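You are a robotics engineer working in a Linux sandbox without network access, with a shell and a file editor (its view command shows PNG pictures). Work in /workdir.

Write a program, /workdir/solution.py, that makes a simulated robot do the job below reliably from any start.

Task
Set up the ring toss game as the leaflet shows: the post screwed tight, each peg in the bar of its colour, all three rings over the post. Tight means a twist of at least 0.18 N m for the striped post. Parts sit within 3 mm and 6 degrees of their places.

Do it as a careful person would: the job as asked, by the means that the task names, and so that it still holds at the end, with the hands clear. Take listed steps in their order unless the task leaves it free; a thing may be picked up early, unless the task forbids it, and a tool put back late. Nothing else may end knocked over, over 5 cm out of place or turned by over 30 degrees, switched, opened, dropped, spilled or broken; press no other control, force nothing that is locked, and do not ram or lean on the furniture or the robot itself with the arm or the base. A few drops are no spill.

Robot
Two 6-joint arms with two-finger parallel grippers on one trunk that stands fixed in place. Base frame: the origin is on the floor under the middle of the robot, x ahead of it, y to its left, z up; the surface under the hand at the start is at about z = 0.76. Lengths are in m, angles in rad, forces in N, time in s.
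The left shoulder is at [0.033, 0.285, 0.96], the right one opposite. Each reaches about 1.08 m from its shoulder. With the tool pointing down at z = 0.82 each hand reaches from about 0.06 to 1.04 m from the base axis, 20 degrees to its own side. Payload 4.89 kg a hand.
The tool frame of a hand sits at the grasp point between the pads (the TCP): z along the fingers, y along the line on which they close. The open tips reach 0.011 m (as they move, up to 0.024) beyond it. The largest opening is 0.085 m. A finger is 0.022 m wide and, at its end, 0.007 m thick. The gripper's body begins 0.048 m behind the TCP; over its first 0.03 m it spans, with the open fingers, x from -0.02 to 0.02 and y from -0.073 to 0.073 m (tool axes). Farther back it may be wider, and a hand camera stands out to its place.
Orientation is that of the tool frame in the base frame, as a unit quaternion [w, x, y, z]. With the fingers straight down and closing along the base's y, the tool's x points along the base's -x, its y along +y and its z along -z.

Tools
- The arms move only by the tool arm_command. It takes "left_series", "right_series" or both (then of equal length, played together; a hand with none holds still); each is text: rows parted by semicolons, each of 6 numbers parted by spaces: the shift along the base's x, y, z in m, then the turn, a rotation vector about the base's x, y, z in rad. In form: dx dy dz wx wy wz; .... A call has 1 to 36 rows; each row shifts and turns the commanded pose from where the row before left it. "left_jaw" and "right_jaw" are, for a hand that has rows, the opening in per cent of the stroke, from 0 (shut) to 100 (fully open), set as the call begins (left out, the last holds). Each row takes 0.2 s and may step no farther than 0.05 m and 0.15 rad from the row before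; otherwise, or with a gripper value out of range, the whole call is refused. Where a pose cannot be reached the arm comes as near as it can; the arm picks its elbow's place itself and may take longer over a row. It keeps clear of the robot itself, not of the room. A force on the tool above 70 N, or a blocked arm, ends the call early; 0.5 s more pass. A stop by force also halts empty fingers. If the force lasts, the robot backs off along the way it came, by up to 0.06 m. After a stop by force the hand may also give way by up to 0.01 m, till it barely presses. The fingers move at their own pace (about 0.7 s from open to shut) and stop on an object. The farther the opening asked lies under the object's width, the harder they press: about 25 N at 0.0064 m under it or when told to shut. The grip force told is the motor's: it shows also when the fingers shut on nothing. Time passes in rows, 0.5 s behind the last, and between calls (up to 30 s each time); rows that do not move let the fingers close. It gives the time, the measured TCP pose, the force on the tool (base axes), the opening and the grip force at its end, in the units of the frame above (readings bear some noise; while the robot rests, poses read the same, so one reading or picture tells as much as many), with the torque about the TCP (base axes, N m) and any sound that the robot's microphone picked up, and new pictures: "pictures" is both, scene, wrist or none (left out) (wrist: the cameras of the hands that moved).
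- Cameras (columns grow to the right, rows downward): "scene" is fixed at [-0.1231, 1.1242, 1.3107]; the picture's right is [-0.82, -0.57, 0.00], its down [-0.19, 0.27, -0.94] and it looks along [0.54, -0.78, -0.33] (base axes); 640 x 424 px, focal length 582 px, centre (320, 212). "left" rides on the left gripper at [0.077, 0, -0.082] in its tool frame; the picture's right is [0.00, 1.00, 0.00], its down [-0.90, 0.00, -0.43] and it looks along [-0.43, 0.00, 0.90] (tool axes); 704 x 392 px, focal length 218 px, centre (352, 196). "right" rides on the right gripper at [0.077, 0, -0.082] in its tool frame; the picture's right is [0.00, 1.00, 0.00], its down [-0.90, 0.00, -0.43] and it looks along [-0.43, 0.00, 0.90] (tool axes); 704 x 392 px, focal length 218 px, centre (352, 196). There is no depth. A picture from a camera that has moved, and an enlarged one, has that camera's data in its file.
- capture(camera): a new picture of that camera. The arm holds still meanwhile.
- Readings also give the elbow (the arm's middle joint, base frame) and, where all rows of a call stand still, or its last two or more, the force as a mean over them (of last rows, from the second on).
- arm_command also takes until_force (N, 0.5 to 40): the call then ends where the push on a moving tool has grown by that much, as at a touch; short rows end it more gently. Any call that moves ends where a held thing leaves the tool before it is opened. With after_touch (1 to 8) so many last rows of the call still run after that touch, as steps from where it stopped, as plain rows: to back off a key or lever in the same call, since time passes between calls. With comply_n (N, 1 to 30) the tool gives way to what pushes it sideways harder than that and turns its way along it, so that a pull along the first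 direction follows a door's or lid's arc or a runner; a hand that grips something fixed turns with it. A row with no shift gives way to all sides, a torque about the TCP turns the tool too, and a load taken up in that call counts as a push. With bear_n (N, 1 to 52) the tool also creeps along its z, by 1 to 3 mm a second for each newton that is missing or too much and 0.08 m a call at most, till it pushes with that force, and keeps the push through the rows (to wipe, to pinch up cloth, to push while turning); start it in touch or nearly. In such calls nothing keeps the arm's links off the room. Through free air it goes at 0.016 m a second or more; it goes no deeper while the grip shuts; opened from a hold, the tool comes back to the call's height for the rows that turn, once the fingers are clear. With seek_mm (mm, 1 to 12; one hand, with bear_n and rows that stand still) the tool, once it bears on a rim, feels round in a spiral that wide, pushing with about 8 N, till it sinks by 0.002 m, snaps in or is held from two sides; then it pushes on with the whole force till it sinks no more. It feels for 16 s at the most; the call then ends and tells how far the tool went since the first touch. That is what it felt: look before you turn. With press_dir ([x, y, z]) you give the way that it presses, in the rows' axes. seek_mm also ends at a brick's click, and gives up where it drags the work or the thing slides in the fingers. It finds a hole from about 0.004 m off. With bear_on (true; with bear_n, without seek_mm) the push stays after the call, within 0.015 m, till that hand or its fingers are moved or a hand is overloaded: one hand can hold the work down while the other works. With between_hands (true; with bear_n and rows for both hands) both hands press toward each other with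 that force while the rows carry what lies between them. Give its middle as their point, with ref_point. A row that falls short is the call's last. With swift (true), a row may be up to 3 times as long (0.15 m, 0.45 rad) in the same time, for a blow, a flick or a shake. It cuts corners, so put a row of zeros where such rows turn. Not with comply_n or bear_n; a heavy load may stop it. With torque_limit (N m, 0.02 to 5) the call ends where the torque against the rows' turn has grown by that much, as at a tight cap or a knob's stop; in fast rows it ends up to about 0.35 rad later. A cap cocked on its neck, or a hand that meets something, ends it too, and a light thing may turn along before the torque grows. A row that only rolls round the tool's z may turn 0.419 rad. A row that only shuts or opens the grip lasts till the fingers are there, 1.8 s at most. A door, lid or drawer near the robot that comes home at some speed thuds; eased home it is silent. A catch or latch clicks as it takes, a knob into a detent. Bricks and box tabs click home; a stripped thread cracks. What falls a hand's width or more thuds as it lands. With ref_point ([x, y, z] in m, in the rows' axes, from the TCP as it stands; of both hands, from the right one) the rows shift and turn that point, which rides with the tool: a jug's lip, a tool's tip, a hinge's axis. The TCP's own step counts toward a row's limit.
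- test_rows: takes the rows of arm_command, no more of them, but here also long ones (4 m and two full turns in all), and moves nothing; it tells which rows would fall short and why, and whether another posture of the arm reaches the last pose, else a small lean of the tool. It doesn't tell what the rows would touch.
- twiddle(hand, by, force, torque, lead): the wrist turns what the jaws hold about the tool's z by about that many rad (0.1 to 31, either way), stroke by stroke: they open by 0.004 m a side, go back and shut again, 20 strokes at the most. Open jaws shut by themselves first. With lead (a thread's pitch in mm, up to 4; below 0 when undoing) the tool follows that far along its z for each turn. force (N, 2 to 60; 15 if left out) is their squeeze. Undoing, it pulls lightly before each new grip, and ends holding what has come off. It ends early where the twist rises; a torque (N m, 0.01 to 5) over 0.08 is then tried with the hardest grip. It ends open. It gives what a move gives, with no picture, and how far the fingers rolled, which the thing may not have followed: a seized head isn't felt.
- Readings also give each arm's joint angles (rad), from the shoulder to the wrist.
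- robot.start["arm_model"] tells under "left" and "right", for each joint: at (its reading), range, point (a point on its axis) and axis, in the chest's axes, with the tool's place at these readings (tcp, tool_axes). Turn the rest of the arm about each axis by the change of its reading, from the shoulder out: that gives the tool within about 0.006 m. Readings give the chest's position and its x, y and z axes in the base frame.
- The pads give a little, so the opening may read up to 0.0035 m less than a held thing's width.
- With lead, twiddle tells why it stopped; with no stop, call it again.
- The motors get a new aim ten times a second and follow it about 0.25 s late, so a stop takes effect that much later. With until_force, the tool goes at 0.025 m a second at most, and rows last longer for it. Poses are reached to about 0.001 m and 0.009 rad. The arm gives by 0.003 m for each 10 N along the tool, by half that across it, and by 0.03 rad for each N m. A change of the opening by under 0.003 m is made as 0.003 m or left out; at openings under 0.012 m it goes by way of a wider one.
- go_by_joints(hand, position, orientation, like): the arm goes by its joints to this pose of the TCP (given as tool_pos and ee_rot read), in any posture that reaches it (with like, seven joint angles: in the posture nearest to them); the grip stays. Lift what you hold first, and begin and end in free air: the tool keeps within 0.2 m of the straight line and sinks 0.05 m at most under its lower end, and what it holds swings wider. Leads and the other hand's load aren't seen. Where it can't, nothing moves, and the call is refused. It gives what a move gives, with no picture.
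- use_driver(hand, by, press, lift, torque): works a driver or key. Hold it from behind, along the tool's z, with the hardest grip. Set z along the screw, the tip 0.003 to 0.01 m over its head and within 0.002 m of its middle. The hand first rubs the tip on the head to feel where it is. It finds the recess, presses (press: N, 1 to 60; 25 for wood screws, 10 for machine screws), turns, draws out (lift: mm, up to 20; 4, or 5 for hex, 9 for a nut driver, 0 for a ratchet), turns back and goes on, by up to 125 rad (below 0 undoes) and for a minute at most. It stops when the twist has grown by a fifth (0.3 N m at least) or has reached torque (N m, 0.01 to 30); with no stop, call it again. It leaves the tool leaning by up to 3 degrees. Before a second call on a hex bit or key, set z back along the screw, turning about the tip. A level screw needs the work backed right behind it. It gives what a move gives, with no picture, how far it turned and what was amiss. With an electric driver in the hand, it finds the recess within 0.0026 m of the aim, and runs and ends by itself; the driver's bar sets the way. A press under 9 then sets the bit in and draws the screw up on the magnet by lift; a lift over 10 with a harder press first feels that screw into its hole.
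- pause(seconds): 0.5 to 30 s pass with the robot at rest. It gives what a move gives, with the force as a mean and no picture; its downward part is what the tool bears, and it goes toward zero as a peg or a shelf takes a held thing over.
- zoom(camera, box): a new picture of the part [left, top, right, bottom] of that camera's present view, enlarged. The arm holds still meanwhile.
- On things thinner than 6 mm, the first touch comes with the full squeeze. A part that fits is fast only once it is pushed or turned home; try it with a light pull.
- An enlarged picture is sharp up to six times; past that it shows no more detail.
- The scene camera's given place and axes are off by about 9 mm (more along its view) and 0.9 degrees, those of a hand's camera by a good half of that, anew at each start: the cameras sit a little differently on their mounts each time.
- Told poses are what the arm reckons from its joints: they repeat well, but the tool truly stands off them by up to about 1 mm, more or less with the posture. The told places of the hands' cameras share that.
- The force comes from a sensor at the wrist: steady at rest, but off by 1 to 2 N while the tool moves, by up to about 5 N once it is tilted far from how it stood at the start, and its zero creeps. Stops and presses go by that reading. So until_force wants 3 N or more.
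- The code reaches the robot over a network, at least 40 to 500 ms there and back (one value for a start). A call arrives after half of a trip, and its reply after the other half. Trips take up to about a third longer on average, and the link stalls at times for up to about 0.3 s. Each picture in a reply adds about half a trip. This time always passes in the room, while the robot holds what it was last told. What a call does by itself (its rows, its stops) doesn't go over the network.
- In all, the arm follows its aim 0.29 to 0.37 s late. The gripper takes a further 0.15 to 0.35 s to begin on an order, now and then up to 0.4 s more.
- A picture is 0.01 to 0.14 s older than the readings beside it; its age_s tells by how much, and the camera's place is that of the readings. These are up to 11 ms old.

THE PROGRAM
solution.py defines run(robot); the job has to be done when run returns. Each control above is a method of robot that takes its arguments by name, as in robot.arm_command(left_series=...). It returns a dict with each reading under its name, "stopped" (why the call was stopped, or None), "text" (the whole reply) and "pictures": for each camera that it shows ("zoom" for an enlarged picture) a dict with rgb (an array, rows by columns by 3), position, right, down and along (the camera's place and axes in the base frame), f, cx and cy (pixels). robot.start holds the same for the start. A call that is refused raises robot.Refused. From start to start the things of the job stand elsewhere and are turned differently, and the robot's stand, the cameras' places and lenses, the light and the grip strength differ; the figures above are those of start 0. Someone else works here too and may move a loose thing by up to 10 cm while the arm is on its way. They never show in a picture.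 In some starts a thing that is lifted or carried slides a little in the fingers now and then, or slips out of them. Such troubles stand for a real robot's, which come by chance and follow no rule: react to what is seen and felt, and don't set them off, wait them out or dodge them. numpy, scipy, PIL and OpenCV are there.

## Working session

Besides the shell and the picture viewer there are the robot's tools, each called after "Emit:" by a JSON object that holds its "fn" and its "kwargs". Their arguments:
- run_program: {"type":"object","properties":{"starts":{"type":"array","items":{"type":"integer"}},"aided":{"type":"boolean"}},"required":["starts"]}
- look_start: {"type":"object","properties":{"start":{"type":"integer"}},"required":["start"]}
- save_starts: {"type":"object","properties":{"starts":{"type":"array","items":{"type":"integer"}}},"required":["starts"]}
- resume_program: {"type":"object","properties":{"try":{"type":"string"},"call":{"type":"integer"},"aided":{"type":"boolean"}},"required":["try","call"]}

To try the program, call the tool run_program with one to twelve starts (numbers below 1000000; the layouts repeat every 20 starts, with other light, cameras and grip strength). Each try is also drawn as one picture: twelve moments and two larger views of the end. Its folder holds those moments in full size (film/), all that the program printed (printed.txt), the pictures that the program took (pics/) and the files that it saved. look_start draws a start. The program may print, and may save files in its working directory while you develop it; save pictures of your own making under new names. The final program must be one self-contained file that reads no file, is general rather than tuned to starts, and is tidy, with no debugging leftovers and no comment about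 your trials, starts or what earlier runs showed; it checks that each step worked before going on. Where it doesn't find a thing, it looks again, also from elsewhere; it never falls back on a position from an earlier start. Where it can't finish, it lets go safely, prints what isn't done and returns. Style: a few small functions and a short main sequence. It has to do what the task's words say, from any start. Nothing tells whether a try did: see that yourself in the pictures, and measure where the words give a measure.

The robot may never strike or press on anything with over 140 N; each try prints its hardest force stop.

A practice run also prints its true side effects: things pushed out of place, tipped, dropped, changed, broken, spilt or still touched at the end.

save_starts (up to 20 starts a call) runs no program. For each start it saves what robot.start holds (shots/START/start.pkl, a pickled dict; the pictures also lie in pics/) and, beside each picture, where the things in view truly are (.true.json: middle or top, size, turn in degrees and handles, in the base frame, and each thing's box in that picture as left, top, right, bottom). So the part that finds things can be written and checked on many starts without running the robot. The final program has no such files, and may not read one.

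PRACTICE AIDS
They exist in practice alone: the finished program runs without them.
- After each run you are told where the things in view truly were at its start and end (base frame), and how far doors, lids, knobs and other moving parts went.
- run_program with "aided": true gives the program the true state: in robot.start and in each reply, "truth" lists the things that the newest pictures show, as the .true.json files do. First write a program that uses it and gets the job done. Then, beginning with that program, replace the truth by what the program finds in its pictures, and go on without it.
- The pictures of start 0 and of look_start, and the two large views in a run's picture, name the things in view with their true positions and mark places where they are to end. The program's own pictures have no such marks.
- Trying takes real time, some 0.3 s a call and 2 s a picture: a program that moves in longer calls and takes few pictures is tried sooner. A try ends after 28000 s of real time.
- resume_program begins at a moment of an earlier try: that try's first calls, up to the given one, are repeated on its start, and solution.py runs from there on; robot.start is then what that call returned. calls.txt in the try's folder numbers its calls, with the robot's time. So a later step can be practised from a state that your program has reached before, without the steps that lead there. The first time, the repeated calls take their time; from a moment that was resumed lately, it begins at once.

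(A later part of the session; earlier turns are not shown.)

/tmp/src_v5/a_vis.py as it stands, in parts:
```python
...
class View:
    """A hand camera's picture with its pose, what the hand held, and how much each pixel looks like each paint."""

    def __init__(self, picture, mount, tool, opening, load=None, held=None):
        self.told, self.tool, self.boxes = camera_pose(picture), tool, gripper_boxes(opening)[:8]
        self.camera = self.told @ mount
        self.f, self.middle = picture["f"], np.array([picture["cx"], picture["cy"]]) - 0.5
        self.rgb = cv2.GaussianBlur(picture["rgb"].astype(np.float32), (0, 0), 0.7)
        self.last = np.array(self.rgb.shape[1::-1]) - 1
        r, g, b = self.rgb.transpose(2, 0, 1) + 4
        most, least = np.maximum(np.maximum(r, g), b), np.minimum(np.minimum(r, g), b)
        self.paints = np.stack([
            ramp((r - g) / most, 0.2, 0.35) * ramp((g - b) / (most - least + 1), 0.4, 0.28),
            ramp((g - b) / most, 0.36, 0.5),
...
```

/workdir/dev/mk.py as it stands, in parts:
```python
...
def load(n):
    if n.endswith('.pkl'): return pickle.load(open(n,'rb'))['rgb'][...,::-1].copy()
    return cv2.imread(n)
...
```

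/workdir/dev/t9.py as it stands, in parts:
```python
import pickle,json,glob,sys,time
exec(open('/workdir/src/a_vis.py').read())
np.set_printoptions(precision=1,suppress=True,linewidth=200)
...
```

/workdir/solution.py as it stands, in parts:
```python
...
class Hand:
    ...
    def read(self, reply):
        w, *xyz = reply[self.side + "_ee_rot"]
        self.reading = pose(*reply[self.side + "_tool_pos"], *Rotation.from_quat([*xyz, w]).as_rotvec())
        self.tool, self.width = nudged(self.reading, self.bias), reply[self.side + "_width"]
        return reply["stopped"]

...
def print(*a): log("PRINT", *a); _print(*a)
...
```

View /workdir/runs/023_start129/film.png

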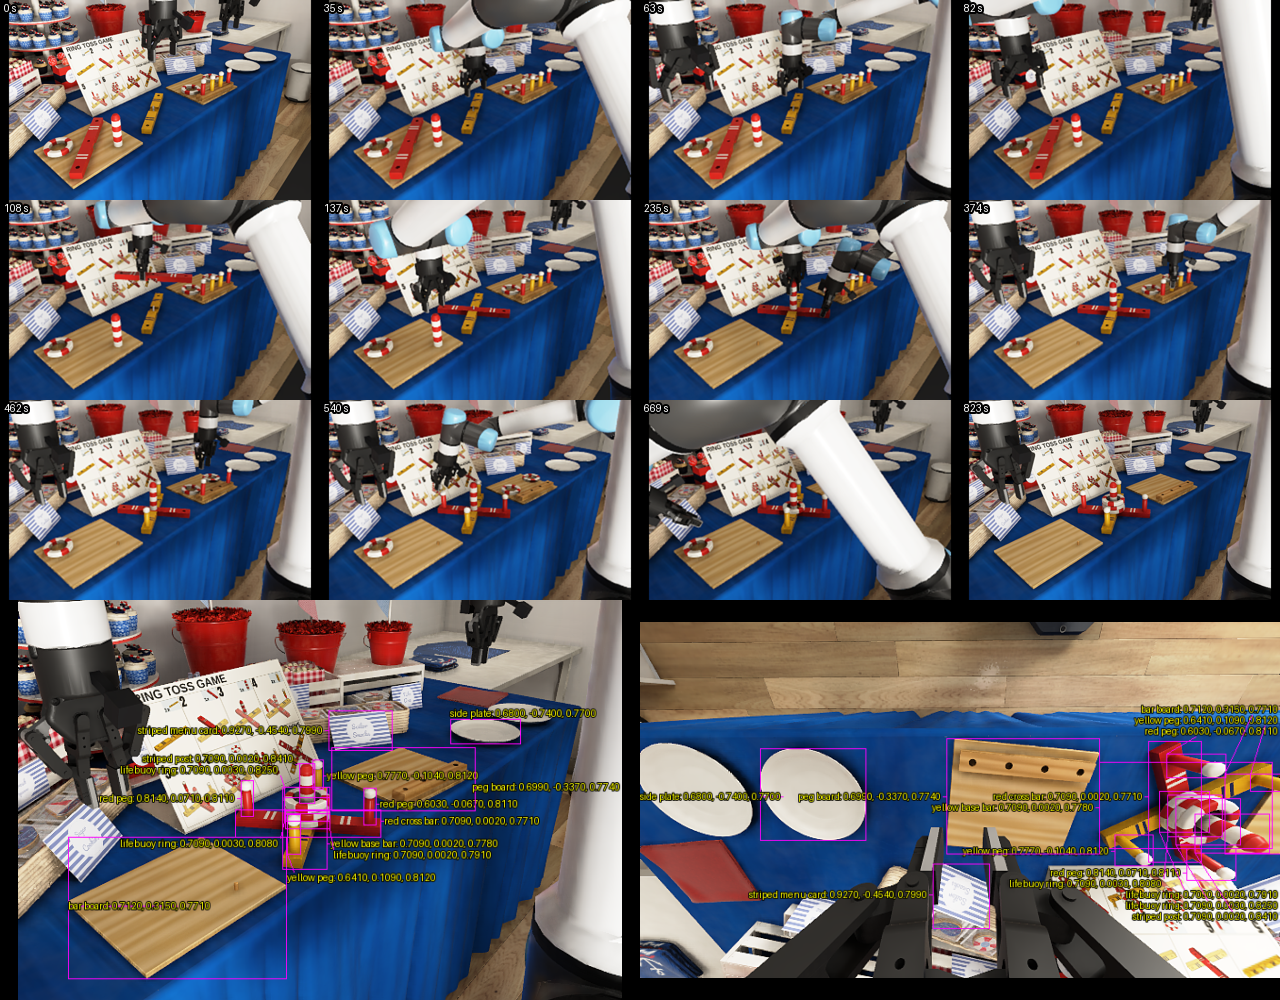

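```bash
cd /workdir; python3 - <<'E'
p='src/a_vis.py'; s=open(p).read()
s=s.replace('''    """A hand camera's picture with its pose, what the hand held, and how much each pixel looks like each paint."""
''','''    """A hand camera's picture with its pose, what the hand held, and how much each pixel looks like each paint.

    Glossy yellow takes in the pale shades of a flat face under glare; plain yellow has to differ from wood.
    """
''')
open(p,'w').write(s)
E
rm -rf /tmp/src_v6; cp -r src /tmp/src_v6; sh dev/build.sh final; awk 'length>120' solution.py | wc -l; grep -n -i "debug\|pickle\|open(\|truth\|start [0-9]\|trial\|#" solution.py | cut -c1-140; python3 -m pyflakes solution.py 2>&1 | head; python3 -c "
import ast,re
s=open('solution.py').read(); t=ast.parse(s)
names=[n.name for n in ast.walk(t) if isinstance(n,(ast.FunctionDef,ast.ClassDef))]+[x.id for n in t.body if isinstance(n,ast.Assign) for tg in n.targets for x in ast.walk(tg) if isinstance(x,ast.Name)]
print('unused:',[n for n in names if len(re.findall(r'\b'+n+r'\b',s))<2])
print('longest:',sorted([(n.end_lineno-n.lineno+1,n.name) for n in ast.walk(t) if isinstance(n,ast.FunctionDef)])[-4:])"; tail -20 solution.py
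```

```text
1047 solution.py
0
13:# ---------------------------------------------------------------- poses (4 x 4 matrices)
73:# ---------------------------------------------------------------- shapes of the parts and of the gripper
199:# ---------------------------------------------------------------- seeing
376:# ---------------------------------------------------------------- hands
528:# ---------------------------------------------------------------- parts and the ways to grip them
576:# ---------------------------------------------------------------- the job
614:    # ------------------------------------------------------------ getting about
660:    # ------------------------------------------------------------ finding and measuring
799:    # ------------------------------------------------------------ taking and setting down
935:    # ------------------------------------------------------------ the leaflet's steps
989:    # ------------------------------------------------------------ when a step fails, and at the end
python3.13: No module named pyflakes
unused: ['run']
longest: [(19, 'outline'), (20, '__init__'), (20, 'find_edges'), (33, 'fit')]
        for hand in self.hands if self.cross else ():
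            self.park(hand)


def leaflet(job):
    """The steps in the leaflet's order, each with the part's place on the cross."""
    steps = [(job.lay_bar, Part(RED_BAR, ACROSS)), (job.screw_post, Part(POST, pose()))]
    steps += [(job.set_peg, Part(shape, arm @ pose(along)))
              for shape, arm in ((YELLOW_PEG, pose()), (RED_PEG, ACROSS)) for along in (-HOLE_AT, HOLE_AT)]
    return steps + [(job.hang_ring, Part(RING, pose(z=(k + 0.5) * RING_HEIGHT))) for k in range(3)]


def run(robot):
    job = Job(robot)
    steps = leaflet(job)
    if job.attempt(job.get_ready):
        while steps and job.attempt(*steps[0]):
            del steps[0]
    job.attempt(job.finish)
    print("Not in place: " + ", ".join(part.shape.name for _, part in steps) if steps else "The game is set up.")
```

Emit:
{"fn": "run_program", "kwargs": {"starts": [1000,2341,5082,7763,10404,31415,52006,88887,123448,400009,654330,999991]}}

```text
start 1000: the program ran to its end; ended at 821 s after 307 calls; force stops 0; side effects: none; picture: runs/024_start1000/film.png
truly, at the start (base frame, m): yellow base bar middle [0.64, 0.038, 0.777], turned 171.0 degrees; red cross bar middle [0.642, 0.409, 0.78], turned -49.0 degrees; red peg middle [0.577, -0.166, 0.818], turned -90.0 degrees; yellow peg middle [0.577, -0.232, 0.818], turned -90.0 degrees; yellow peg middle [0.577, -0.298, 0.818], turned -90.0 degrees; red peg middle [0.577, -0.364, 0.818], turned -90.0 degrees; lifebuoy ring middle [0.708, 0.482, 0.777], turned -91.0 degrees; lifebuoy ring middle [0.726, -0.195, 0.777], turned -155.0 degrees; lifebuoy ring middle [0.699, -0.408, 0.776], turned 112.0 degrees; striped post middle [0.574, 0.341, 0.828], turned -91.0 degrees; peg board middle [0.662, -0.265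, 0.774], turned -90.0 degrees; bar board middle [0.642, 0.409, 0.771], turned -91.0 degrees; striped menu card middle [0.877, -0.404, 0.799], turned -121.0 degrees; striped menu card middle [0.894, 0.406, 0.802], turned -55.0 degrees; wrapped lifebuoy biscuit middle [0.894, -0.537, 0.831], turned -119.0 degrees; wrapped whale biscuit middle [0.954, -0.435, 0.831], turned -119.0 degrees
truly, at the end (base frame, m): yellow base bar middle [0.639, 0.038, 0.778], turned 171.0 degrees; red cross bar middle [0.639, 0.038, 0.771], turned -54.0 degrees; red peg middle [0.713, -0.064, 0.811], turned -93.0 degrees; yellow peg middle [0.537, -0.036, 0.812], turned -47.0 degrees; yellow peg middle [0.741, 0.113, 0.812], turned -156.0 degrees; red peg middle [0.565, 0.14, 0.811], turned -93.0 degrees; lifebuoy ring middle [0.638, 0.039, 0.808], turned -131.0 degrees; lifebuoy ring middle [0.639, 0.038, 0.791], turned -136.0 degrees; lifebuoy ring middle [0.638, 0.037, 0.825], turned 102.0 degrees; striped post middle [0.639, 0.038, 0.841], turned -109.0 degrees; bar board middle [0.642, 0.409, 0.771], turned -91.0 degrees; peg board middle [0.662, -0.265, 0.774], turned -90.0 degrees; side plate middle [0.63, -0.69, 0.77], turned -90.0 degrees; wrapped whale biscuit middle [0.848, 0.597, 0.813], turned -54.0 degrees; side plate middle [0.63, 0.79, 0.77], turned -90.0 degrees; wrapped whale biscuit middle [0.85, 0.597, 0.795], turned -56.0 degrees
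The game is set up.

start 2341: the program ran to its end; ended at 893 s after 315 calls; force stops 0; side effects: none; picture: runs/024_start2341/film.png
truly, at the start (base frame, m): yellow base bar middle [0.71, 0.089, 0.777], turned 172.0 degrees; red cross bar middle [0.686, 0.428, 0.78], turned -48.0 degrees; red peg middle [0.63, -0.119, 0.818], turned -90.0 degrees; yellow peg middle [0.63, -0.185, 0.818], turned -90.0 degrees; yellow peg middle [0.63, -0.251, 0.818], turned -90.0 degrees; red peg middle [0.63, -0.317, 0.818], turned -90.0 degrees; lifebuoy ring middle [0.749, 0.503, 0.777], turned -90.0 degrees; lifebuoy ring middle [0.744, -0.181, 0.777], turned -105.0 degrees; lifebuoy ring middle [0.766, -0.36, 0.776], turned 23.0 degrees; striped post middle [0.62, 0.358, 0.828], turned -90.0 degrees; bar board middle [0.686, 0.428, 0.771], turned -90.0 degrees; peg board middle [0.715, -0.218, 0.774], turned -90.0 degrees; ring toss leaflet middle [0.97, 0.08, 0.893], turned -90.0 degrees
truly, at the end (base frame, m): yellow base bar middle [0.708, 0.09, 0.778], turned 172.0 degrees; red cross bar middle [0.708, 0.09, 0.771], turned -54.0 degrees; red peg middle [0.783, -0.011, 0.811], turned -90.0 degrees; yellow peg middle [0.607, 0.015, 0.812], turned -135.0 degrees; yellow peg middle [0.809, 0.165, 0.812], turned 15.0 degrees; red peg middle [0.633, 0.191, 0.811], turned -91.0 degrees; lifebuoy ring middle [0.707, 0.09, 0.808], turned -56.0 degrees; lifebuoy ring middle [0.708, 0.09, 0.791], turned -91.0 degrees; lifebuoy ring middle [0.709, 0.09, 0.825], turned 16.0 degrees; striped post middle [0.708, 0.09, 0.841], turned -108.0 degrees; bar board middle [0.686, 0.428, 0.771], turned -90.0 degrees; peg board middle [0.715, -0.218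, 0.774], turned -90.0 degrees; wrapped whale biscuit middle [0.897, 0.647, 0.813], turned -54.0 degrees; side plate middle [0.68, -0.64, 0.77], turned -90.0 degrees; wrapped whale biscuit middle [0.899, 0.648, 0.795], turned -56.0 degrees; side plate middle [0.68, 0.84, 0.77], turned -90.0 degrees
A step failed: the ring slipped out of the fingers.
The game is set up.

start 5082: the program ran to its end; ended at 844 s after 316 calls; force stops 0; side effects: none; picture: runs/024_start5082/film.png
truly, at the start (base frame, m): yellow base bar middle [0.71, -0.083, 0.777], turned -91.0 degrees; red cross bar middle [0.695, 0.231, 0.78], turned -51.0 degrees; red peg middle [0.614, -0.273, 0.818], turned -91.0 degrees; yellow peg middle [0.612, -0.339, 0.818], turned -91.0 degrees; yellow peg middle [0.611, -0.405, 0.818], turned -91.0 degrees; red peg middle [0.609, -0.471, 0.818], turned -91.0 degrees; lifebuoy ring middle [0.763, 0.302, 0.777], turned -93.0 degrees; lifebuoy ring middle [0.763, -0.339, 0.777], turned 69.0 degrees; lifebuoy ring middle [0.763, -0.485, 0.777], turned -179.0 degrees; striped post middle [0.625, 0.165, 0.828], turned -93.0 degrees; peg board middle [0.697, -0.374, 0.774], turned -91.0 degrees; bar board middle [0.695, 0.231, 0.771], turned -93.0 degrees; striped menu card middle [0.927, -0.504, 0.799], turned -121.0 degrees; wrapped whale biscuit middle [1.004, -0.535, 0.831], turned -119.0 degrees; wrapped lifebuoy biscuit middle [0.944, -0.637, 0.831], turned -119.0 degrees
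truly, at the end (base frame, m): yellow base bar middle [0.711, -0.082, 0.778], turned -92.0 degrees; red cross bar middle [0.711, -0.082, 0.771], turned 43.0 degrees; red peg middle [0.619, -0.169, 0.811], turned -94.0 degrees; yellow peg middle [0.625, 0.011, 0.812], turned -50.0 degrees; yellow peg middle [0.796, -0.175, 0.812], turned -140.0 degrees; red peg middle [0.802, 0.004, 0.811], turned -95.0 degrees; lifebuoy ring middle [0.71, -0.082, 0.808], turned -130.0 degrees; lifebuoy ring middle [0.711, -0.081, 0.791], turned 90.0 degrees; lifebuoy ring middle [0.71, -0.081, 0.825], turned -174.0 degrees; striped post middle [0.711, -0.082, 0.841], turned -143.0 degrees; bar board middle [0.695, 0.231, 0.771], turned -93.0 degrees; peg board middle [0.697, -0.374, 0.774], turned -91.0 degrees; side plate middle [0.68, -0.79, 0.77], turned -90.0 degrees; wrapped whale biscuit middle [0.897, 0.497, 0.813], turned -54.0 degrees; striped menu card middle [0.927, -0.504, 0.799], turned -121.0 degrees; wrapped lifebuoy biscuit middle [0.944, -0.637, 0.831], turned -119.0 degrees
The game is set up.

start 7763: the program ran to its end; ended at 912 s after 342 calls; force stops 0; side effects: none; picture: runs/024_start7763/film.png
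truly, at the start (base frame, m): yellow base bar middle [0.732, -0.024, 0.777], turned 81.0 degrees; red cross bar middle [0.748, 0.306, 0.78], turned -45.0 degrees; red peg middle [0.671, -0.234, 0.818], turned -93.0 degrees; yellow peg middle [0.668, -0.3, 0.818], turned -93.0 degrees; yellow peg middle [0.665, -0.366, 0.818], turned -93.0 degrees; red peg middle [0.661, -0.432, 0.818], turned -93.0 degrees; lifebuoy ring middle [0.808, 0.385, 0.777], turned -87.0 degrees; lifebuoy ring middle [0.795, -0.274, 0.777], turned -73.0 degrees; lifebuoy ring middle [0.772, -0.447, 0.777], turned 23.0 degrees; striped post middle [0.686, 0.232, 0.828], turned -87.0 degrees; peg board middle [0.751, -0.338, 0.774], turned -93.0 degrees; bar board middle [0.748, 0.306, 0.771], turned -87.0 degrees
truly, at the end (base frame, m): yellow base bar middle [0.73, -0.023, 0.778], turned 81.0 degrees; red cross bar middle [0.73, -0.023, 0.771], turned 37.0 degrees; red peg middle [0.629, -0.098, 0.811], turned -94.0 degrees; yellow peg middle [0.657, 0.079, 0.812], turned -48.0 degrees; yellow peg middle [0.804, -0.126, 0.812], turned -138.0 degrees; red peg middle [0.831, 0.052, 0.811], turned -87.0 degrees; lifebuoy ring middle [0.731, -0.024, 0.808], turned -127.0 degrees; lifebuoy ring middle [0.73, -0.022, 0.791], turned -54.0 degrees; lifebuoy ring middle [0.731, -0.024, 0.825], turned 15.0 degrees; striped post middle [0.73, -0.023, 0.841], turned -145.0 degrees; peg board middle [0.751, -0.338, 0.774], turned -93.0 degrees; bar board middle [0.748, 0.306, 0.771], turned -87.0 degrees; side plate middle [0.73, -0.74, 0.77], turned -90.0 degrees; wrapped whale biscuit middle [0.947, 0.547, 0.813], turned -54.0 degrees; side plate middle [0.73, 0.74, 0.77], turned -90.0 degrees
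The game is set up.

start 10404: the program ran to its end; ended at 859 s after 312 calls; force stops 0; side effects: none; picture: runs/024_start10404/film.png
truly, at the start (base frame, m): yellow base bar middle [0.776, 0.024, 0.777], turned -94.0 degrees; red cross bar middle [0.756, 0.313, 0.78], turned -47.0 degrees; red peg middle [0.669, -0.205, 0.818], turned -89.0 degrees; yellow peg middle [0.67, -0.271, 0.818], turned -89.0 degrees; yellow peg middle [0.67, -0.337, 0.818], turned -89.0 degrees; red peg middle [0.671, -0.403, 0.818], turned -89.0 degrees; lifebuoy ring middle [0.819, 0.388, 0.777], turned -89.0 degrees; lifebuoy ring middle [0.794, -0.275, 0.777], turned 155.0 degrees; lifebuoy ring middle [0.774, -0.401, 0.777], turned -176.0 degrees; striped post middle [0.691, 0.242, 0.828], turned -89.0 degrees; peg board middle [0.755, -0.303, 0.774], turned -89.0 degrees; bar board middle [0.756, 0.313, 0.771], turned -89.0 degrees
truly, at the end (base frame, m): yellow base bar middle [0.775, 0.023, 0.778], turned -95.0 degrees; red cross bar middle [0.775, 0.023, 0.771], turned 41.0 degrees; red peg middle [0.68, -0.06, 0.811], turned -85.0 degrees; yellow peg middle [0.693, 0.119, 0.812], turned -42.0 degrees; yellow peg middle [0.856, -0.073, 0.812], turned -146.0 degrees; red peg middle [0.87, 0.106, 0.811], turned -122.0 degrees; lifebuoy ring middle [0.776, 0.023, 0.808], turned -120.0 degrees; lifebuoy ring middle [0.775, 0.023, 0.791], turned 176.0 degrees; lifebuoy ring middle [0.774, 0.023, 0.825], turned -177.0 degrees; striped post middle [0.775, 0.023, 0.841], turned -143.0 degrees; peg board middle [0.755, -0.303, 0.774], turned -89.0 degrees; bar board middle [0.756, 0.313, 0.771], turned -89.0 degrees; side plate middle [0.73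, 0.74, 0.77], turned -90.0 degrees; striped menu card middle [0.977, -0.454, 0.799], turned -121.0 degrees; wrapped whale biscuit middle [1.019, 0.451, 0.831], turned -53.0 degrees; side plate middle [0.73, -0.74, 0.77], turned -90.0 degrees
The game is set up.

start 31415: the program ran to its end; ended at 818 s after 319 calls; force stops 0; side effects: none; picture: runs/024_start31415/film.png
truly, at the start (base frame, m): yellow base bar middle [0.656, -0.022, 0.777], turned -90.0 degrees; red cross bar middle [0.647, 0.274, 0.78], turned -51.0 degrees; red peg middle [0.561, -0.285, 0.818], turned -88.0 degrees; yellow peg middle [0.564, -0.351, 0.818], turned -88.0 degrees; yellow peg middle [0.566, -0.417, 0.818], turned -88.0 degrees; red peg middle [0.568, -0.483, 0.818], turned -88.0 degrees; lifebuoy ring middle [0.714, 0.346, 0.777], turned -93.0 degrees; lifebuoy ring middle [0.713, -0.262, 0.777], turned 97.0 degrees; lifebuoy ring middle [0.681, -0.401, 0.777], turned 81.0 degrees; striped post middle [0.577, 0.208, 0.828], turned -93.0 degrees; peg board middle [0.65, -0.381, 0.774], turned -88.0 degrees; bar board middle [0.647, 0.274, 0.771], turned -93.0 degrees; striped menu card middle [0.877, -0.504, 0.799], turned -121.0 degrees; ring toss leaflet middle [0.92, -0.07, 0.893], turned -90.0 degrees
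truly, at the end (base frame, m): yellow base bar middle [0.656, -0.021, 0.778], turned -91.0 degrees; red cross bar middle [0.656, -0.021, 0.771], turned 45.0 degrees; red peg middle [0.567, -0.11, 0.811], turned -88.0 degrees; yellow peg middle [0.569, 0.07, 0.812], turned -45.0 degrees; yellow peg middle [0.743, -0.112, 0.812], turned -54.0 degrees; red peg middle [0.746, 0.067, 0.811], turned -89.0 degrees; lifebuoy ring middle [0.657, -0.021, 0.808], turned -129.0 degrees; lifebuoy ring middle [0.656, -0.021, 0.791], turned 122.0 degrees; lifebuoy ring middle [0.657, -0.022, 0.825], turned 84.0 degrees; striped post middle [0.656, -0.021, 0.841], turned -152.0 degrees; peg board middle [0.65, -0.381, 0.774], turned -88.0 degrees; bar board middle [0.647, 0.274, 0.771], turned -93.0 degrees; wrapped whale biscuit middle [0.847, 0.497, 0.813], turned -54.0 degrees; side plate middle [0.63, 0.69, 0.77], turned -90.0 degrees; wrapped whale biscuit middle [0.85, 0.497, 0.795], turned -56.0 degrees; striped menu card middle [0.877, -0.504, 0.799], turned -121.0 degrees
The game is set up.

start 52006: the program ran to its end; ended at 887 s after 315 calls; force stops 0; side effects: none; picture: runs/024_start52006/film.png
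truly, at the start (base frame, m): yellow base bar middle [0.618, -0.014, 0.777], turned -83.0 degrees; red cross bar middle [0.61, 0.322, 0.78], turned -47.0 degrees; red peg middle [0.533, -0.233, 0.818], turned -93.0 degrees; yellow peg middle [0.53, -0.299, 0.818], turned -93.0 degrees; yellow peg middle [0.526, -0.365, 0.818], turned -93.0 degrees; red peg middle [0.523, -0.431, 0.818], turned -93.0 degrees; lifebuoy ring middle [0.673, 0.397, 0.777], turned -89.0 degrees; lifebuoy ring middle [0.617, -0.23, 0.777], turned 161.0 degrees; lifebuoy ring middle [0.641, -0.42, 0.777], turned -138.0 degrees; striped post middle [0.545, 0.251, 0.828], turned -89.0 degrees; peg board middle [0.613, -0.336, 0.774], turned -93.0 degrees; bar board middle [0.61, 0.322, 0.771], turned -89.0 degrees; striped menu card middle [0.827, -0.454, 0.799], turned -121.0 degrees
truly, at the end (base frame, m): yellow base bar middle [0.618, -0.012, 0.778], turned -83.0 degrees; red cross bar middle [0.618, -0.012, 0.771], turned 53.0 degrees; red peg middle [0.542, -0.112, 0.811], turned -91.0 degrees; yellow peg middle [0.519, 0.066, 0.812], turned -131.0 degrees; yellow peg middle [0.718, -0.089, 0.812], turned -135.0 degrees; red peg middle [0.694, 0.089, 0.811], turned -91.0 degrees; lifebuoy ring middle [0.619, -0.011, 0.825], turned -90.0 degrees; lifebuoy ring middle [0.619, -0.011, 0.791], turned 136.0 degrees; lifebuoy ring middle [0.62, -0.012, 0.808], turned -172.0 degrees; striped post middle [0.618, -0.012, 0.841], turned -147.0 degrees; peg board middle [0.613, -0.336, 0.774], turned -93.0 degrees; bar board middle [0.61, 0.322, 0.771], turned -89.0 degrees; wrapped whale biscuit middle [0.797, 0.547, 0.813], turned -54.0 degrees; side plate middle [0.58, -0.74, 0.77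], turned -90.0 degrees; wrapped whale biscuit middle [0.8, 0.547, 0.795], turned -56.0 degrees; striped menu card middle [0.827, -0.454, 0.799], turned -121.0 degrees
The game is set up.

start 88887: the program ran to its end; ended at 795 s after 304 calls; force stops 0; side effects: none; picture: runs/024_start88887/film.png
truly, at the start (base frame, m): yellow base bar middle [0.605, -0.025, 0.777], turned -91.0 degrees; red cross bar middle [0.597, 0.324, 0.78], turned -45.0 degrees; red peg middle [0.519, -0.208, 0.818], turned -91.0 degrees; yellow peg middle [0.518, -0.274, 0.818], turned -91.0 degrees; yellow peg middle [0.516, -0.34, 0.818], turned -91.0 degrees; red peg middle [0.515, -0.406, 0.818], turned -91.0 degrees; lifebuoy ring middle [0.656, 0.403, 0.777], turned -87.0 degrees; lifebuoy ring middle [0.663, -0.299, 0.777], turned 121.0 degrees; lifebuoy ring middle [0.633, -0.438, 0.777], turned -163.0 degrees; striped post middle [0.535, 0.251, 0.828], turned -87.0 degrees; peg board middle [0.602, -0.309, 0.774], turned -91.0 degrees; bar board middle [0.597, 0.324, 0.771], turned -87.0 degrees; ring toss leaflet middle [0.87, -0.02, 0.893], turned -90.0 degrees; striped menu card middle [0.844, 0.356, 0.802], turned -55.0 degrees; striped menu card middle [0.827, -0.454, 0.799], turned -121.0 degrees; wrapped sailboat biscuit middle [0.936, 0.353, 0.831], turned -54.0 degrees
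truly, at the end (base frame, m): yellow base bar middle [0.604, -0.024, 0.778], turned -91.0 degrees; red cross bar middle [0.604, -0.024, 0.771], turned 45.0 degrees; red peg middle [0.515, -0.113, 0.811], turned -101.0 degrees; yellow peg middle [0.517, 0.067, 0.812], turned -47.0 degrees; yellow peg middle [0.692, -0.114, 0.812], turned -48.0 degrees; red peg middle [0.693, 0.065, 0.811], turned -92.0 degrees; lifebuoy ring middle [0.605, -0.024, 0.825], turned -85.0 degrees; lifebuoy ring middle [0.604, -0.022, 0.791], turned 139.0 degrees; lifebuoy ring middle [0.605, -0.024, 0.808], turned -130.0 degrees; striped post middle [0.604, -0.024, 0.841], turned -135.0 degrees; bar board middle [0.597, 0.324, 0.771], turned -87.0 degrees; peg board middle [0.602, -0.309, 0.774], turned -91.0 degrees; side plate middle [0.58, -0.74, 0.77], turned -90.0 degrees; wrapped whale biscuit middle [0.797, 0.547, 0.813], turned -54.0 degrees; wrapped whale biscuit middle [0.799, 0.548, 0.795], turned -56.0 degrees; striped menu card middle [0.827, -0.454, 0.799], turned -121.0 degrees
The game is set up.

start 123448: the program ran to its end; ended at 893 s after 298 calls; force stops 0; side effects: none; picture: runs/024_start123448/film.png
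truly, at the start (base frame, m): yellow base bar middle [0.749, 0.048, 0.777], turned 12.0 degrees; red cross bar middle [0.752, 0.349, 0.78], turned -52.0 degrees; red peg middle [0.656, -0.189, 0.818], turned -87.0 degrees; yellow peg middle [0.66, -0.255, 0.818], turned -87.0 degrees; yellow peg middle [0.664, -0.321, 0.818], turned -87.0 degrees; red peg middle [0.668, -0.387, 0.818], turned -87.0 degrees; lifebuoy ring middle [0.82, 0.42, 0.777], turned -94.0 degrees; lifebuoy ring middle [0.733, -0.195, 0.777], turned 95.0 degrees; lifebuoy ring middle [0.829, -0.358, 0.777], turned 90.0 degrees; striped post middle [0.682, 0.283, 0.828], turned -94.0 degrees; peg board middle [0.747, -0.283, 0.774], turned -87.0 degrees; bar board middle [0.752, 0.349, 0.771], turned -94.0 degrees
truly, at the end (base frame, m): yellow base bar middle [0.747, 0.048, 0.778], turned 13.0 degrees; red cross bar middle [0.747, 0.048, 0.771], turned -33.0 degrees; red peg middle [0.853, -0.019, 0.811], turned -94.0 degrees; yellow peg middle [0.68, -0.059, 0.812], turned -50.0 degrees; yellow peg middle [0.814, 0.155, 0.812], turned -51.0 degrees; red peg middle [0.641, 0.116, 0.811], turned -89.0 degrees; lifebuoy ring middle [0.747, 0.049, 0.808], turned -116.0 degrees; lifebuoy ring middle [0.747, 0.048, 0.791], turned 64.0 degrees; lifebuoy ring middle [0.747, 0.049, 0.825], turned 86.0 degrees; striped post middle [0.747, 0.048, 0.841], turned -107.0 degrees; peg board middle [0.747, -0.283, 0.774], turned -87.0 degrees; bar board middle [0.752, 0.349, 0.771], turned -94.0 degrees; side plate middle [0.73, -0.69, 0.77], turned -90.0 degrees; side plate middle [0.73, 0.79, 0.77], turned -90.0 degrees; striped menu card middle [0.977, -0.404, 0.799], turned -121.0 degrees
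The game is set up.

start 400009: the program ran to its end; ended at 889 s after 311 calls; force stops 0; side effects: none; picture: runs/024_start400009/film.png
truly, at the start (base frame, m): yellow base bar middle [0.71, 0.003, 0.777], turned -102.0 degrees; red cross bar middle [0.712, 0.315, 0.78], turned -48.0 degrees; red peg middle [0.624, -0.23, 0.818], turned -96.0 degrees; yellow peg middle [0.618, -0.296, 0.818], turned -96.0 degrees; yellow peg middle [0.612, -0.361, 0.818], turned -96.0 degrees; red peg middle [0.605, -0.427, 0.818], turned -96.0 degrees; lifebuoy ring middle [0.776, 0.39, 0.777], turned -90.0 degrees; lifebuoy ring middle [0.71, -0.259, 0.777], turned -167.0 degrees; lifebuoy ring middle [0.714, -0.447, 0.777], turned 134.0 degrees; striped post middle [0.646, 0.245, 0.828], turned -90.0 degrees; bar board middle [0.712, 0.315, 0.771], turned -90.0 degrees; peg board middle [0.699, -0.337, 0.774], turned -96.0 degrees; striped menu card middle [0.944, 0.356, 0.802], turned -55.0 degrees; ring toss leaflet middle [0.97, -0.02, 0.893], turned -90.0 degrees; wrapped whale biscuit middle [0.969, 0.451, 0.831], turned -53.0 degrees; wrapped sailboat biscuit middle [1.036, 0.353, 0.831], turned -54.0 degrees
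truly, at the end (base frame, m): yellow base bar middle [0.71, 0.003, 0.778], turned -103.0 degrees; red cross bar middle [0.71, 0.003, 0.771], turned 33.0 degrees; red peg middle [0.604, -0.066, 0.811], turned -93.0 degrees; yellow peg middle [0.644, 0.11, 0.812], turned -132.0 degrees; yellow peg middle [0.777, -0.104, 0.812], turned -132.0 degrees; red peg middle [0.816, 0.071, 0.811], turned -97.0 degrees; lifebuoy ring middle [0.709, 0.003, 0.808], turned -81.0 degrees; lifebuoy ring middle [0.71, 0.002, 0.791], turned 169.0 degrees; lifebuoy ring middle [0.71, 0.003, 0.825], turned 119.0 degrees; striped post middle [0.71, 0.003, 0.841], turned -141.0 degrees; peg board middle [0.699, -0.337, 0.774], turned -96.0 degrees; bar board middle [0.712, 0.315, 0.771], turned -90.0 degrees; wrapped whale biscuit middle [0.897, 0.547, 0.813], turned -54.0 degrees; wrapped whale biscuit middle [0.899, 0.548, 0.795], turned -56.0 degrees; side plate middle [0.68, 0.74, 0.77], turned -90.0 degrees; side plate middle [0.68, -0.74, 0.77], turned -90.0 degrees
The game is set up.

start 654330: the program ran to its end; ended at 793 s after 296 calls; force stops 0; side effects: none; picture: runs/024_start654330/film.png
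truly, at the start (base frame, m): yellow base bar middle [0.747, -0.073, 0.777], turned -88.0 degrees; red cross bar middle [0.751, 0.212, 0.78], turned -51.0 degrees; red peg middle [0.658, -0.362, 0.818], turned -84.0 degrees; yellow peg middle [0.664, -0.428, 0.818], turned -84.0 degrees; yellow peg middle [0.671, -0.494, 0.818], turned -84.0 degrees; red peg middle [0.678, -0.559, 0.818], turned -84.0 degrees; lifebuoy ring middle [0.819, 0.283, 0.777], turned -93.0 degrees; lifebuoy ring middle [0.809, -0.357, 0.777], turned -135.0 degrees; lifebuoy ring middle [0.794, -0.5, 0.777], turned 127.0 degrees; striped post middle [0.681, 0.145, 0.828], turned -93.0 degrees; peg board middle [0.752, -0.452, 0.774], turned -84.0 degrees; bar board middle [0.751, 0.212, 0.771], turned -93.0 degrees
truly, at the end (base frame, m): yellow base bar middle [0.745, -0.074, 0.778], turned -88.0 degrees; red cross bar middle [0.745, -0.074, 0.771], turned 47.0 degrees; red peg middle [0.659, -0.166, 0.811], turned -81.0 degrees; yellow peg middle [0.654, 0.013, 0.812], turned -43.0 degrees; yellow peg middle [0.837, -0.16, 0.812], turned -45.0 degrees; red peg middle [0.831, 0.018, 0.811], turned -84.0 degrees; lifebuoy ring middle [0.744, -0.074, 0.808], turned -125.0 degrees; lifebuoy ring middle [0.746, -0.075, 0.791], turned -113.0 degrees; lifebuoy ring middle [0.745, -0.074, 0.825], turned 128.0 degrees; striped post middle [0.745, -0.074, 0.841], turned -136.0 degrees; peg board middle [0.752, -0.452, 0.774], turned -84.0 degrees; bar board middle [0.751, 0.212, 0.771], turned -93.0 degrees; side plate middle [0.73, 0.64, 0.77], turned -90.0 degrees; wrapped whale biscuit middle [0.947, 0.447, 0.813], turned -54.0 degrees; wrapped whale biscuit middle [0.949, 0.448, 0.795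], turned -56.0 degrees; striped menu card middle [0.977, -0.554, 0.799], turned -121.0 degrees
The game is set up.

start 999991: the program ran to its end; ended at 1103 s after 410 calls; force stops 0; side effects: none; picture: runs/024_start999991/film.png
truly, at the start (base frame, m): yellow base bar middle [0.614, -0.038, 0.777], turned -80.0 degrees; red cross bar middle [0.612, 0.265, 0.78], turned -48.0 degrees; red peg middle [0.529, -0.264, 0.818], turned -91.0 degrees; yellow peg middle [0.528, -0.33, 0.818], turned -91.0 degrees; yellow peg middle [0.528, -0.396, 0.818], turned -91.0 degrees; red peg middle [0.527, -0.462, 0.818], turned -91.0 degrees; lifebuoy ring middle [0.676, 0.34, 0.777], turned -90.0 degrees; lifebuoy ring middle [0.681, -0.263, 0.777], turned 62.0 degrees; lifebuoy ring middle [0.63, -0.461, 0.777], turned -61.0 degrees; striped post middle [0.546, 0.195, 0.828], turned -90.0 degrees; peg board middle [0.613, -0.364, 0.774], turned -91.0 degrees; bar board middle [0.612, 0.265, 0.771], turned -90.0 degrees; striped menu card middle [0.844, 0.306, 0.802], turned -55.0 degrees; striped menu card middle [0.827, -0.504, 0.799], turned -121.0 degrees; ring toss leaflet middle [0.87, -0.07, 0.893], turned -90.0 degrees
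truly, at the end (base frame, m): yellow base bar middle [0.615, -0.038, 0.778], turned -81.0 degrees; red cross bar middle [0.615, -0.038, 0.771], turned 55.0 degrees; red peg middle [0.542, -0.141, 0.811], turned -89.0 degrees; yellow peg middle [0.513, 0.036, 0.812], turned -45.0 degrees; yellow peg middle [0.717, -0.113, 0.812], turned -43.0 degrees; red peg middle [0.687, 0.065, 0.811], turned -88.0 degrees; lifebuoy ring middle [0.615, -0.038, 0.808], turned -110.0 degrees; lifebuoy ring middle [0.614, -0.039, 0.791], turned 99.0 degrees; lifebuoy ring middle [0.615, -0.038, 0.825], turned -58.0 degrees; striped post middle [0.615, -0.038, 0.841], turned -138.0 degrees; peg board middle [0.613, -0.364, 0.774], turned -91.0 degrees; bar board middle [0.612, 0.265, 0.771], turned -90.0 degrees; wrapped whale biscuit middle [0.797, 0.497, 0.813], turned -54.0 degrees; wrapped whale biscuit middle [0.8, 0.497, 0.795], turned -56.0 degrees; side plate middle [0.58, 0.69, 0.77], turned -90.0 degrees; striped menu card middle [0.827, -0.504, 0.799], turned -121.0 degrees
A step failed: something is in the left hand's way.
A step failed: something is in the left hand's way.
A step failed: something is in the left hand's way.
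A step failed: something is in the left hand's way.
A step failed: something is in the left hand's way.
A step failed: something is in the left hand's way.
A step failed: something is in the left hand's way.
The game is set up.
```

View /workdir/runs/024_start999991/film.png

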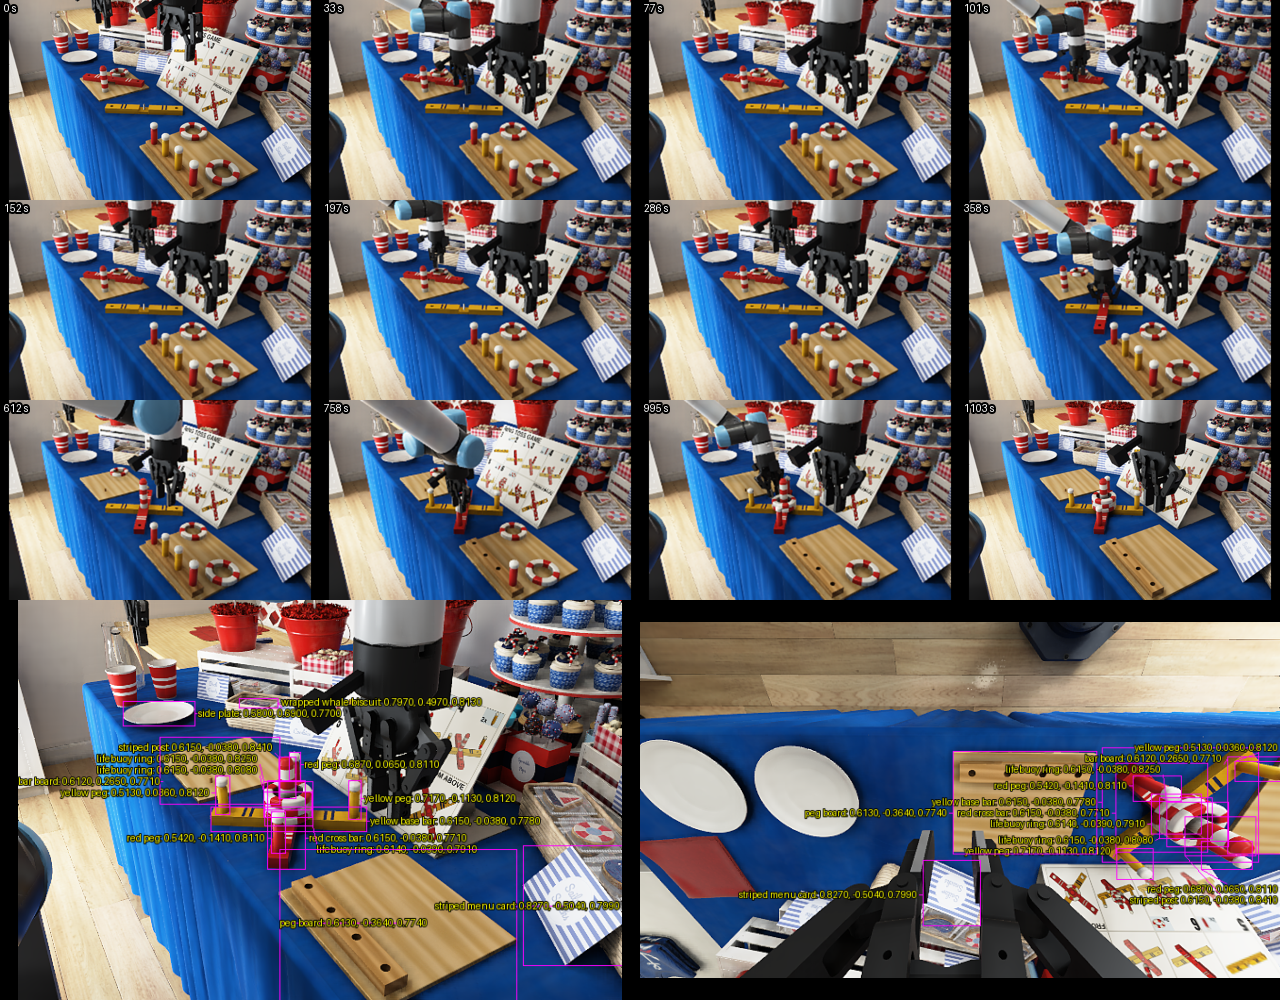

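```bash
cd /workdir; cp solution.py /tmp/final_v6.py; ls runs/024_start999991/pics | sed -n '1,400p' | grep png | tr '\n' ' ' | cut -c1-2500; echo; cat runs/024_start999991/printed.txt | head -3; head -c 600 runs/024_start999991/pics/$(ls runs/024_start999991/pics | grep json | sed -n 30p)
```

```text
000_left.png 000_right.png 000_scene.png 003_zoom.png 007_zoom.png 010_zoom.png 013_zoom.png 017_zoom.png 022_zoom.png 024_zoom.png 027_zoom.png 031_zoom.png 034_zoom.png 036_zoom.png 040_zoom.png 043_zoom.png 046_zoom.png 050_zoom.png 058_zoom.png 060_zoom.png 063_zoom.png 065_zoom.png 069_zoom.png 075_zoom.png 078_zoom.png 081_zoom.png 083_zoom.png 087_zoom.png 093_zoom.png 095_zoom.png 098_zoom.png 100_zoom.png 104_zoom.png 110_zoom.png 112_zoom.png 115_zoom.png 117_zoom.png 120_zoom.png 126_zoom.png 128_zoom.png 131_zoom.png 133_zoom.png 136_zoom.png 142_zoom.png 144_zoom.png 147_zoom.png 149_zoom.png 152_zoom.png 158_zoom.png 160_zoom.png 163_zoom.png 165_zoom.png 168_zoom.png 170_zoom.png 177_zoom.png 179_zoom.png 185_zoom.png 187_zoom.png 189_zoom.png 193_zoom.png 195_zoom.png 199_zoom.png 202_zoom.png 208_zoom.png 210_zoom.png 224_zoom.png 226_zoom.png 230_zoom.png 233_zoom.png 235_zoom.png 241_zoom.png 243_zoom.png 252_zoom.png 254_zoom.png 256_zoom.png 259_zoom.png 261_zoom.png 267_zoom.png 269_zoom.png 271_zoom.png 281_zoom.png 284_zoom.png 286_zoom.png 289_zoom.png 291_zoom.png 296_zoom.png 298_zoom.png 309_zoom.png 311_zoom.png 313_zoom.png 316_zoom.png 318_zoom.png 325_zoom.png 327_zoom.png 329_zoom.png 331_zoom.png 341_zoom.png 343_zoom.png 345_zoom.png 349_zoom.png 351_zoom.png 356_zoom.png 358_zoom.png 360_zoom.png 366_zoom.png 368_zoom.png 372_zoom.png 378_zoom.png 380_zoom.png 383_zoom.png 386_zoom.png 388_zoom.png 394_zoom.png 396_zoom.png 398_zoom.png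 400_zoom.png 402_zoom.png 408_zoom.png 410_zoom.png 413_zoom.png 420_zoom.png 422_zoom.png 425_zoom.png 428_zoom.png 430_zoom.png 435_zoom.png 437_zoom.png 440_zoom.png 446_zoom.png 448_zoom.png 451_zoom.png 457_zoom.png 459_zoom.png 

A step failed: something is in the left hand's way.
A step failed: something is in the left hand's way.
A step failed: something is in the left hand's way.
{"position": [0.5236, 0.3166, 1.0915], "right": [-0.0038, 1.0, -0.0007], "down": [0.906, 0.0037, 0.4232], "along": [0.4232, 0.001, -0.9061], "f": 217.9, "cx": 352.0, "cy": 196.0, "age_s": 0.049}
```

```bash
cd /workdir; python3 - <<'E'
import cv2,numpy as np,json
ims=[]
for n in ('040','043','046','058','063','065','081','083','165','168','170','177'):
    im=cv2.imread(f'runs/024_start999991/pics/{n}_zoom.png'); im=cv2.resize(im,(560,312)); cv2.putText(im,n,(4,18),0,0.6,(0,255,0),2); ims.append(im)
    print(n,json.load(open(f'runs/024_start999991/pics/{n}_zoom.json'))['position'])
cv2.imwrite('dev/a.png',np.vstack([np.hstack(ims[i:i+3]) for i in range(0,12,3)]))
E
sed -n 34,62p runs/024_start999991/calls.txt | tr '\n' ';'
```

```text
040 [0.4729, 0.2341, 1.0912]
043 [0.522, 0.3314, 1.0917]
046 [0.5356, 0.2648, 1.0301]
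058 [0.4733, 0.1891, 1.0909]
063 [0.5349, -0.0382, 1.0813]
065 [0.5474, 0.2928, 1.0316]
081 [0.5374, -0.0372, 1.0814]
083 [0.5469, 0.2934, 1.0323]
165 [0.5461, 0.2927, 1.0315]
168 [0.5958, 0.3241, 0.9448]
170 [0.5967, 0.3241, 0.8748]
177 [0.59, -0.0698, 0.9149]
34 89.2 s zoom;35 92.8 s arm_command;36 95.5 s arm_command;37 95.7 s zoom;38 99.2 s arm_command;39 101.3 s arm_command;40 103.2 s arm_command;41 104.6 s arm_command;42 108.1 s arm_command;43 108.3 s zoom;44 110.9 s arm_command;45 111.1 s zoom;46 118.6 s arm_command;47 118.8 s zoom;48 123.4 s arm_command;49 123.8 s zoom;50 127.5 s arm_command;51 130.1 s arm_command;52 130.3 s zoom;53 134.0 s arm_command;54 136.1 s arm_command;55 137.9 s arm_command;56 141.2 s arm_command;57 141.4 s zoom;58 143.9 s arm_command;59 144.2 s zoom;60 152.3 s arm_command;61 152.5 s zoom;62 156.9 s arm_command;
```

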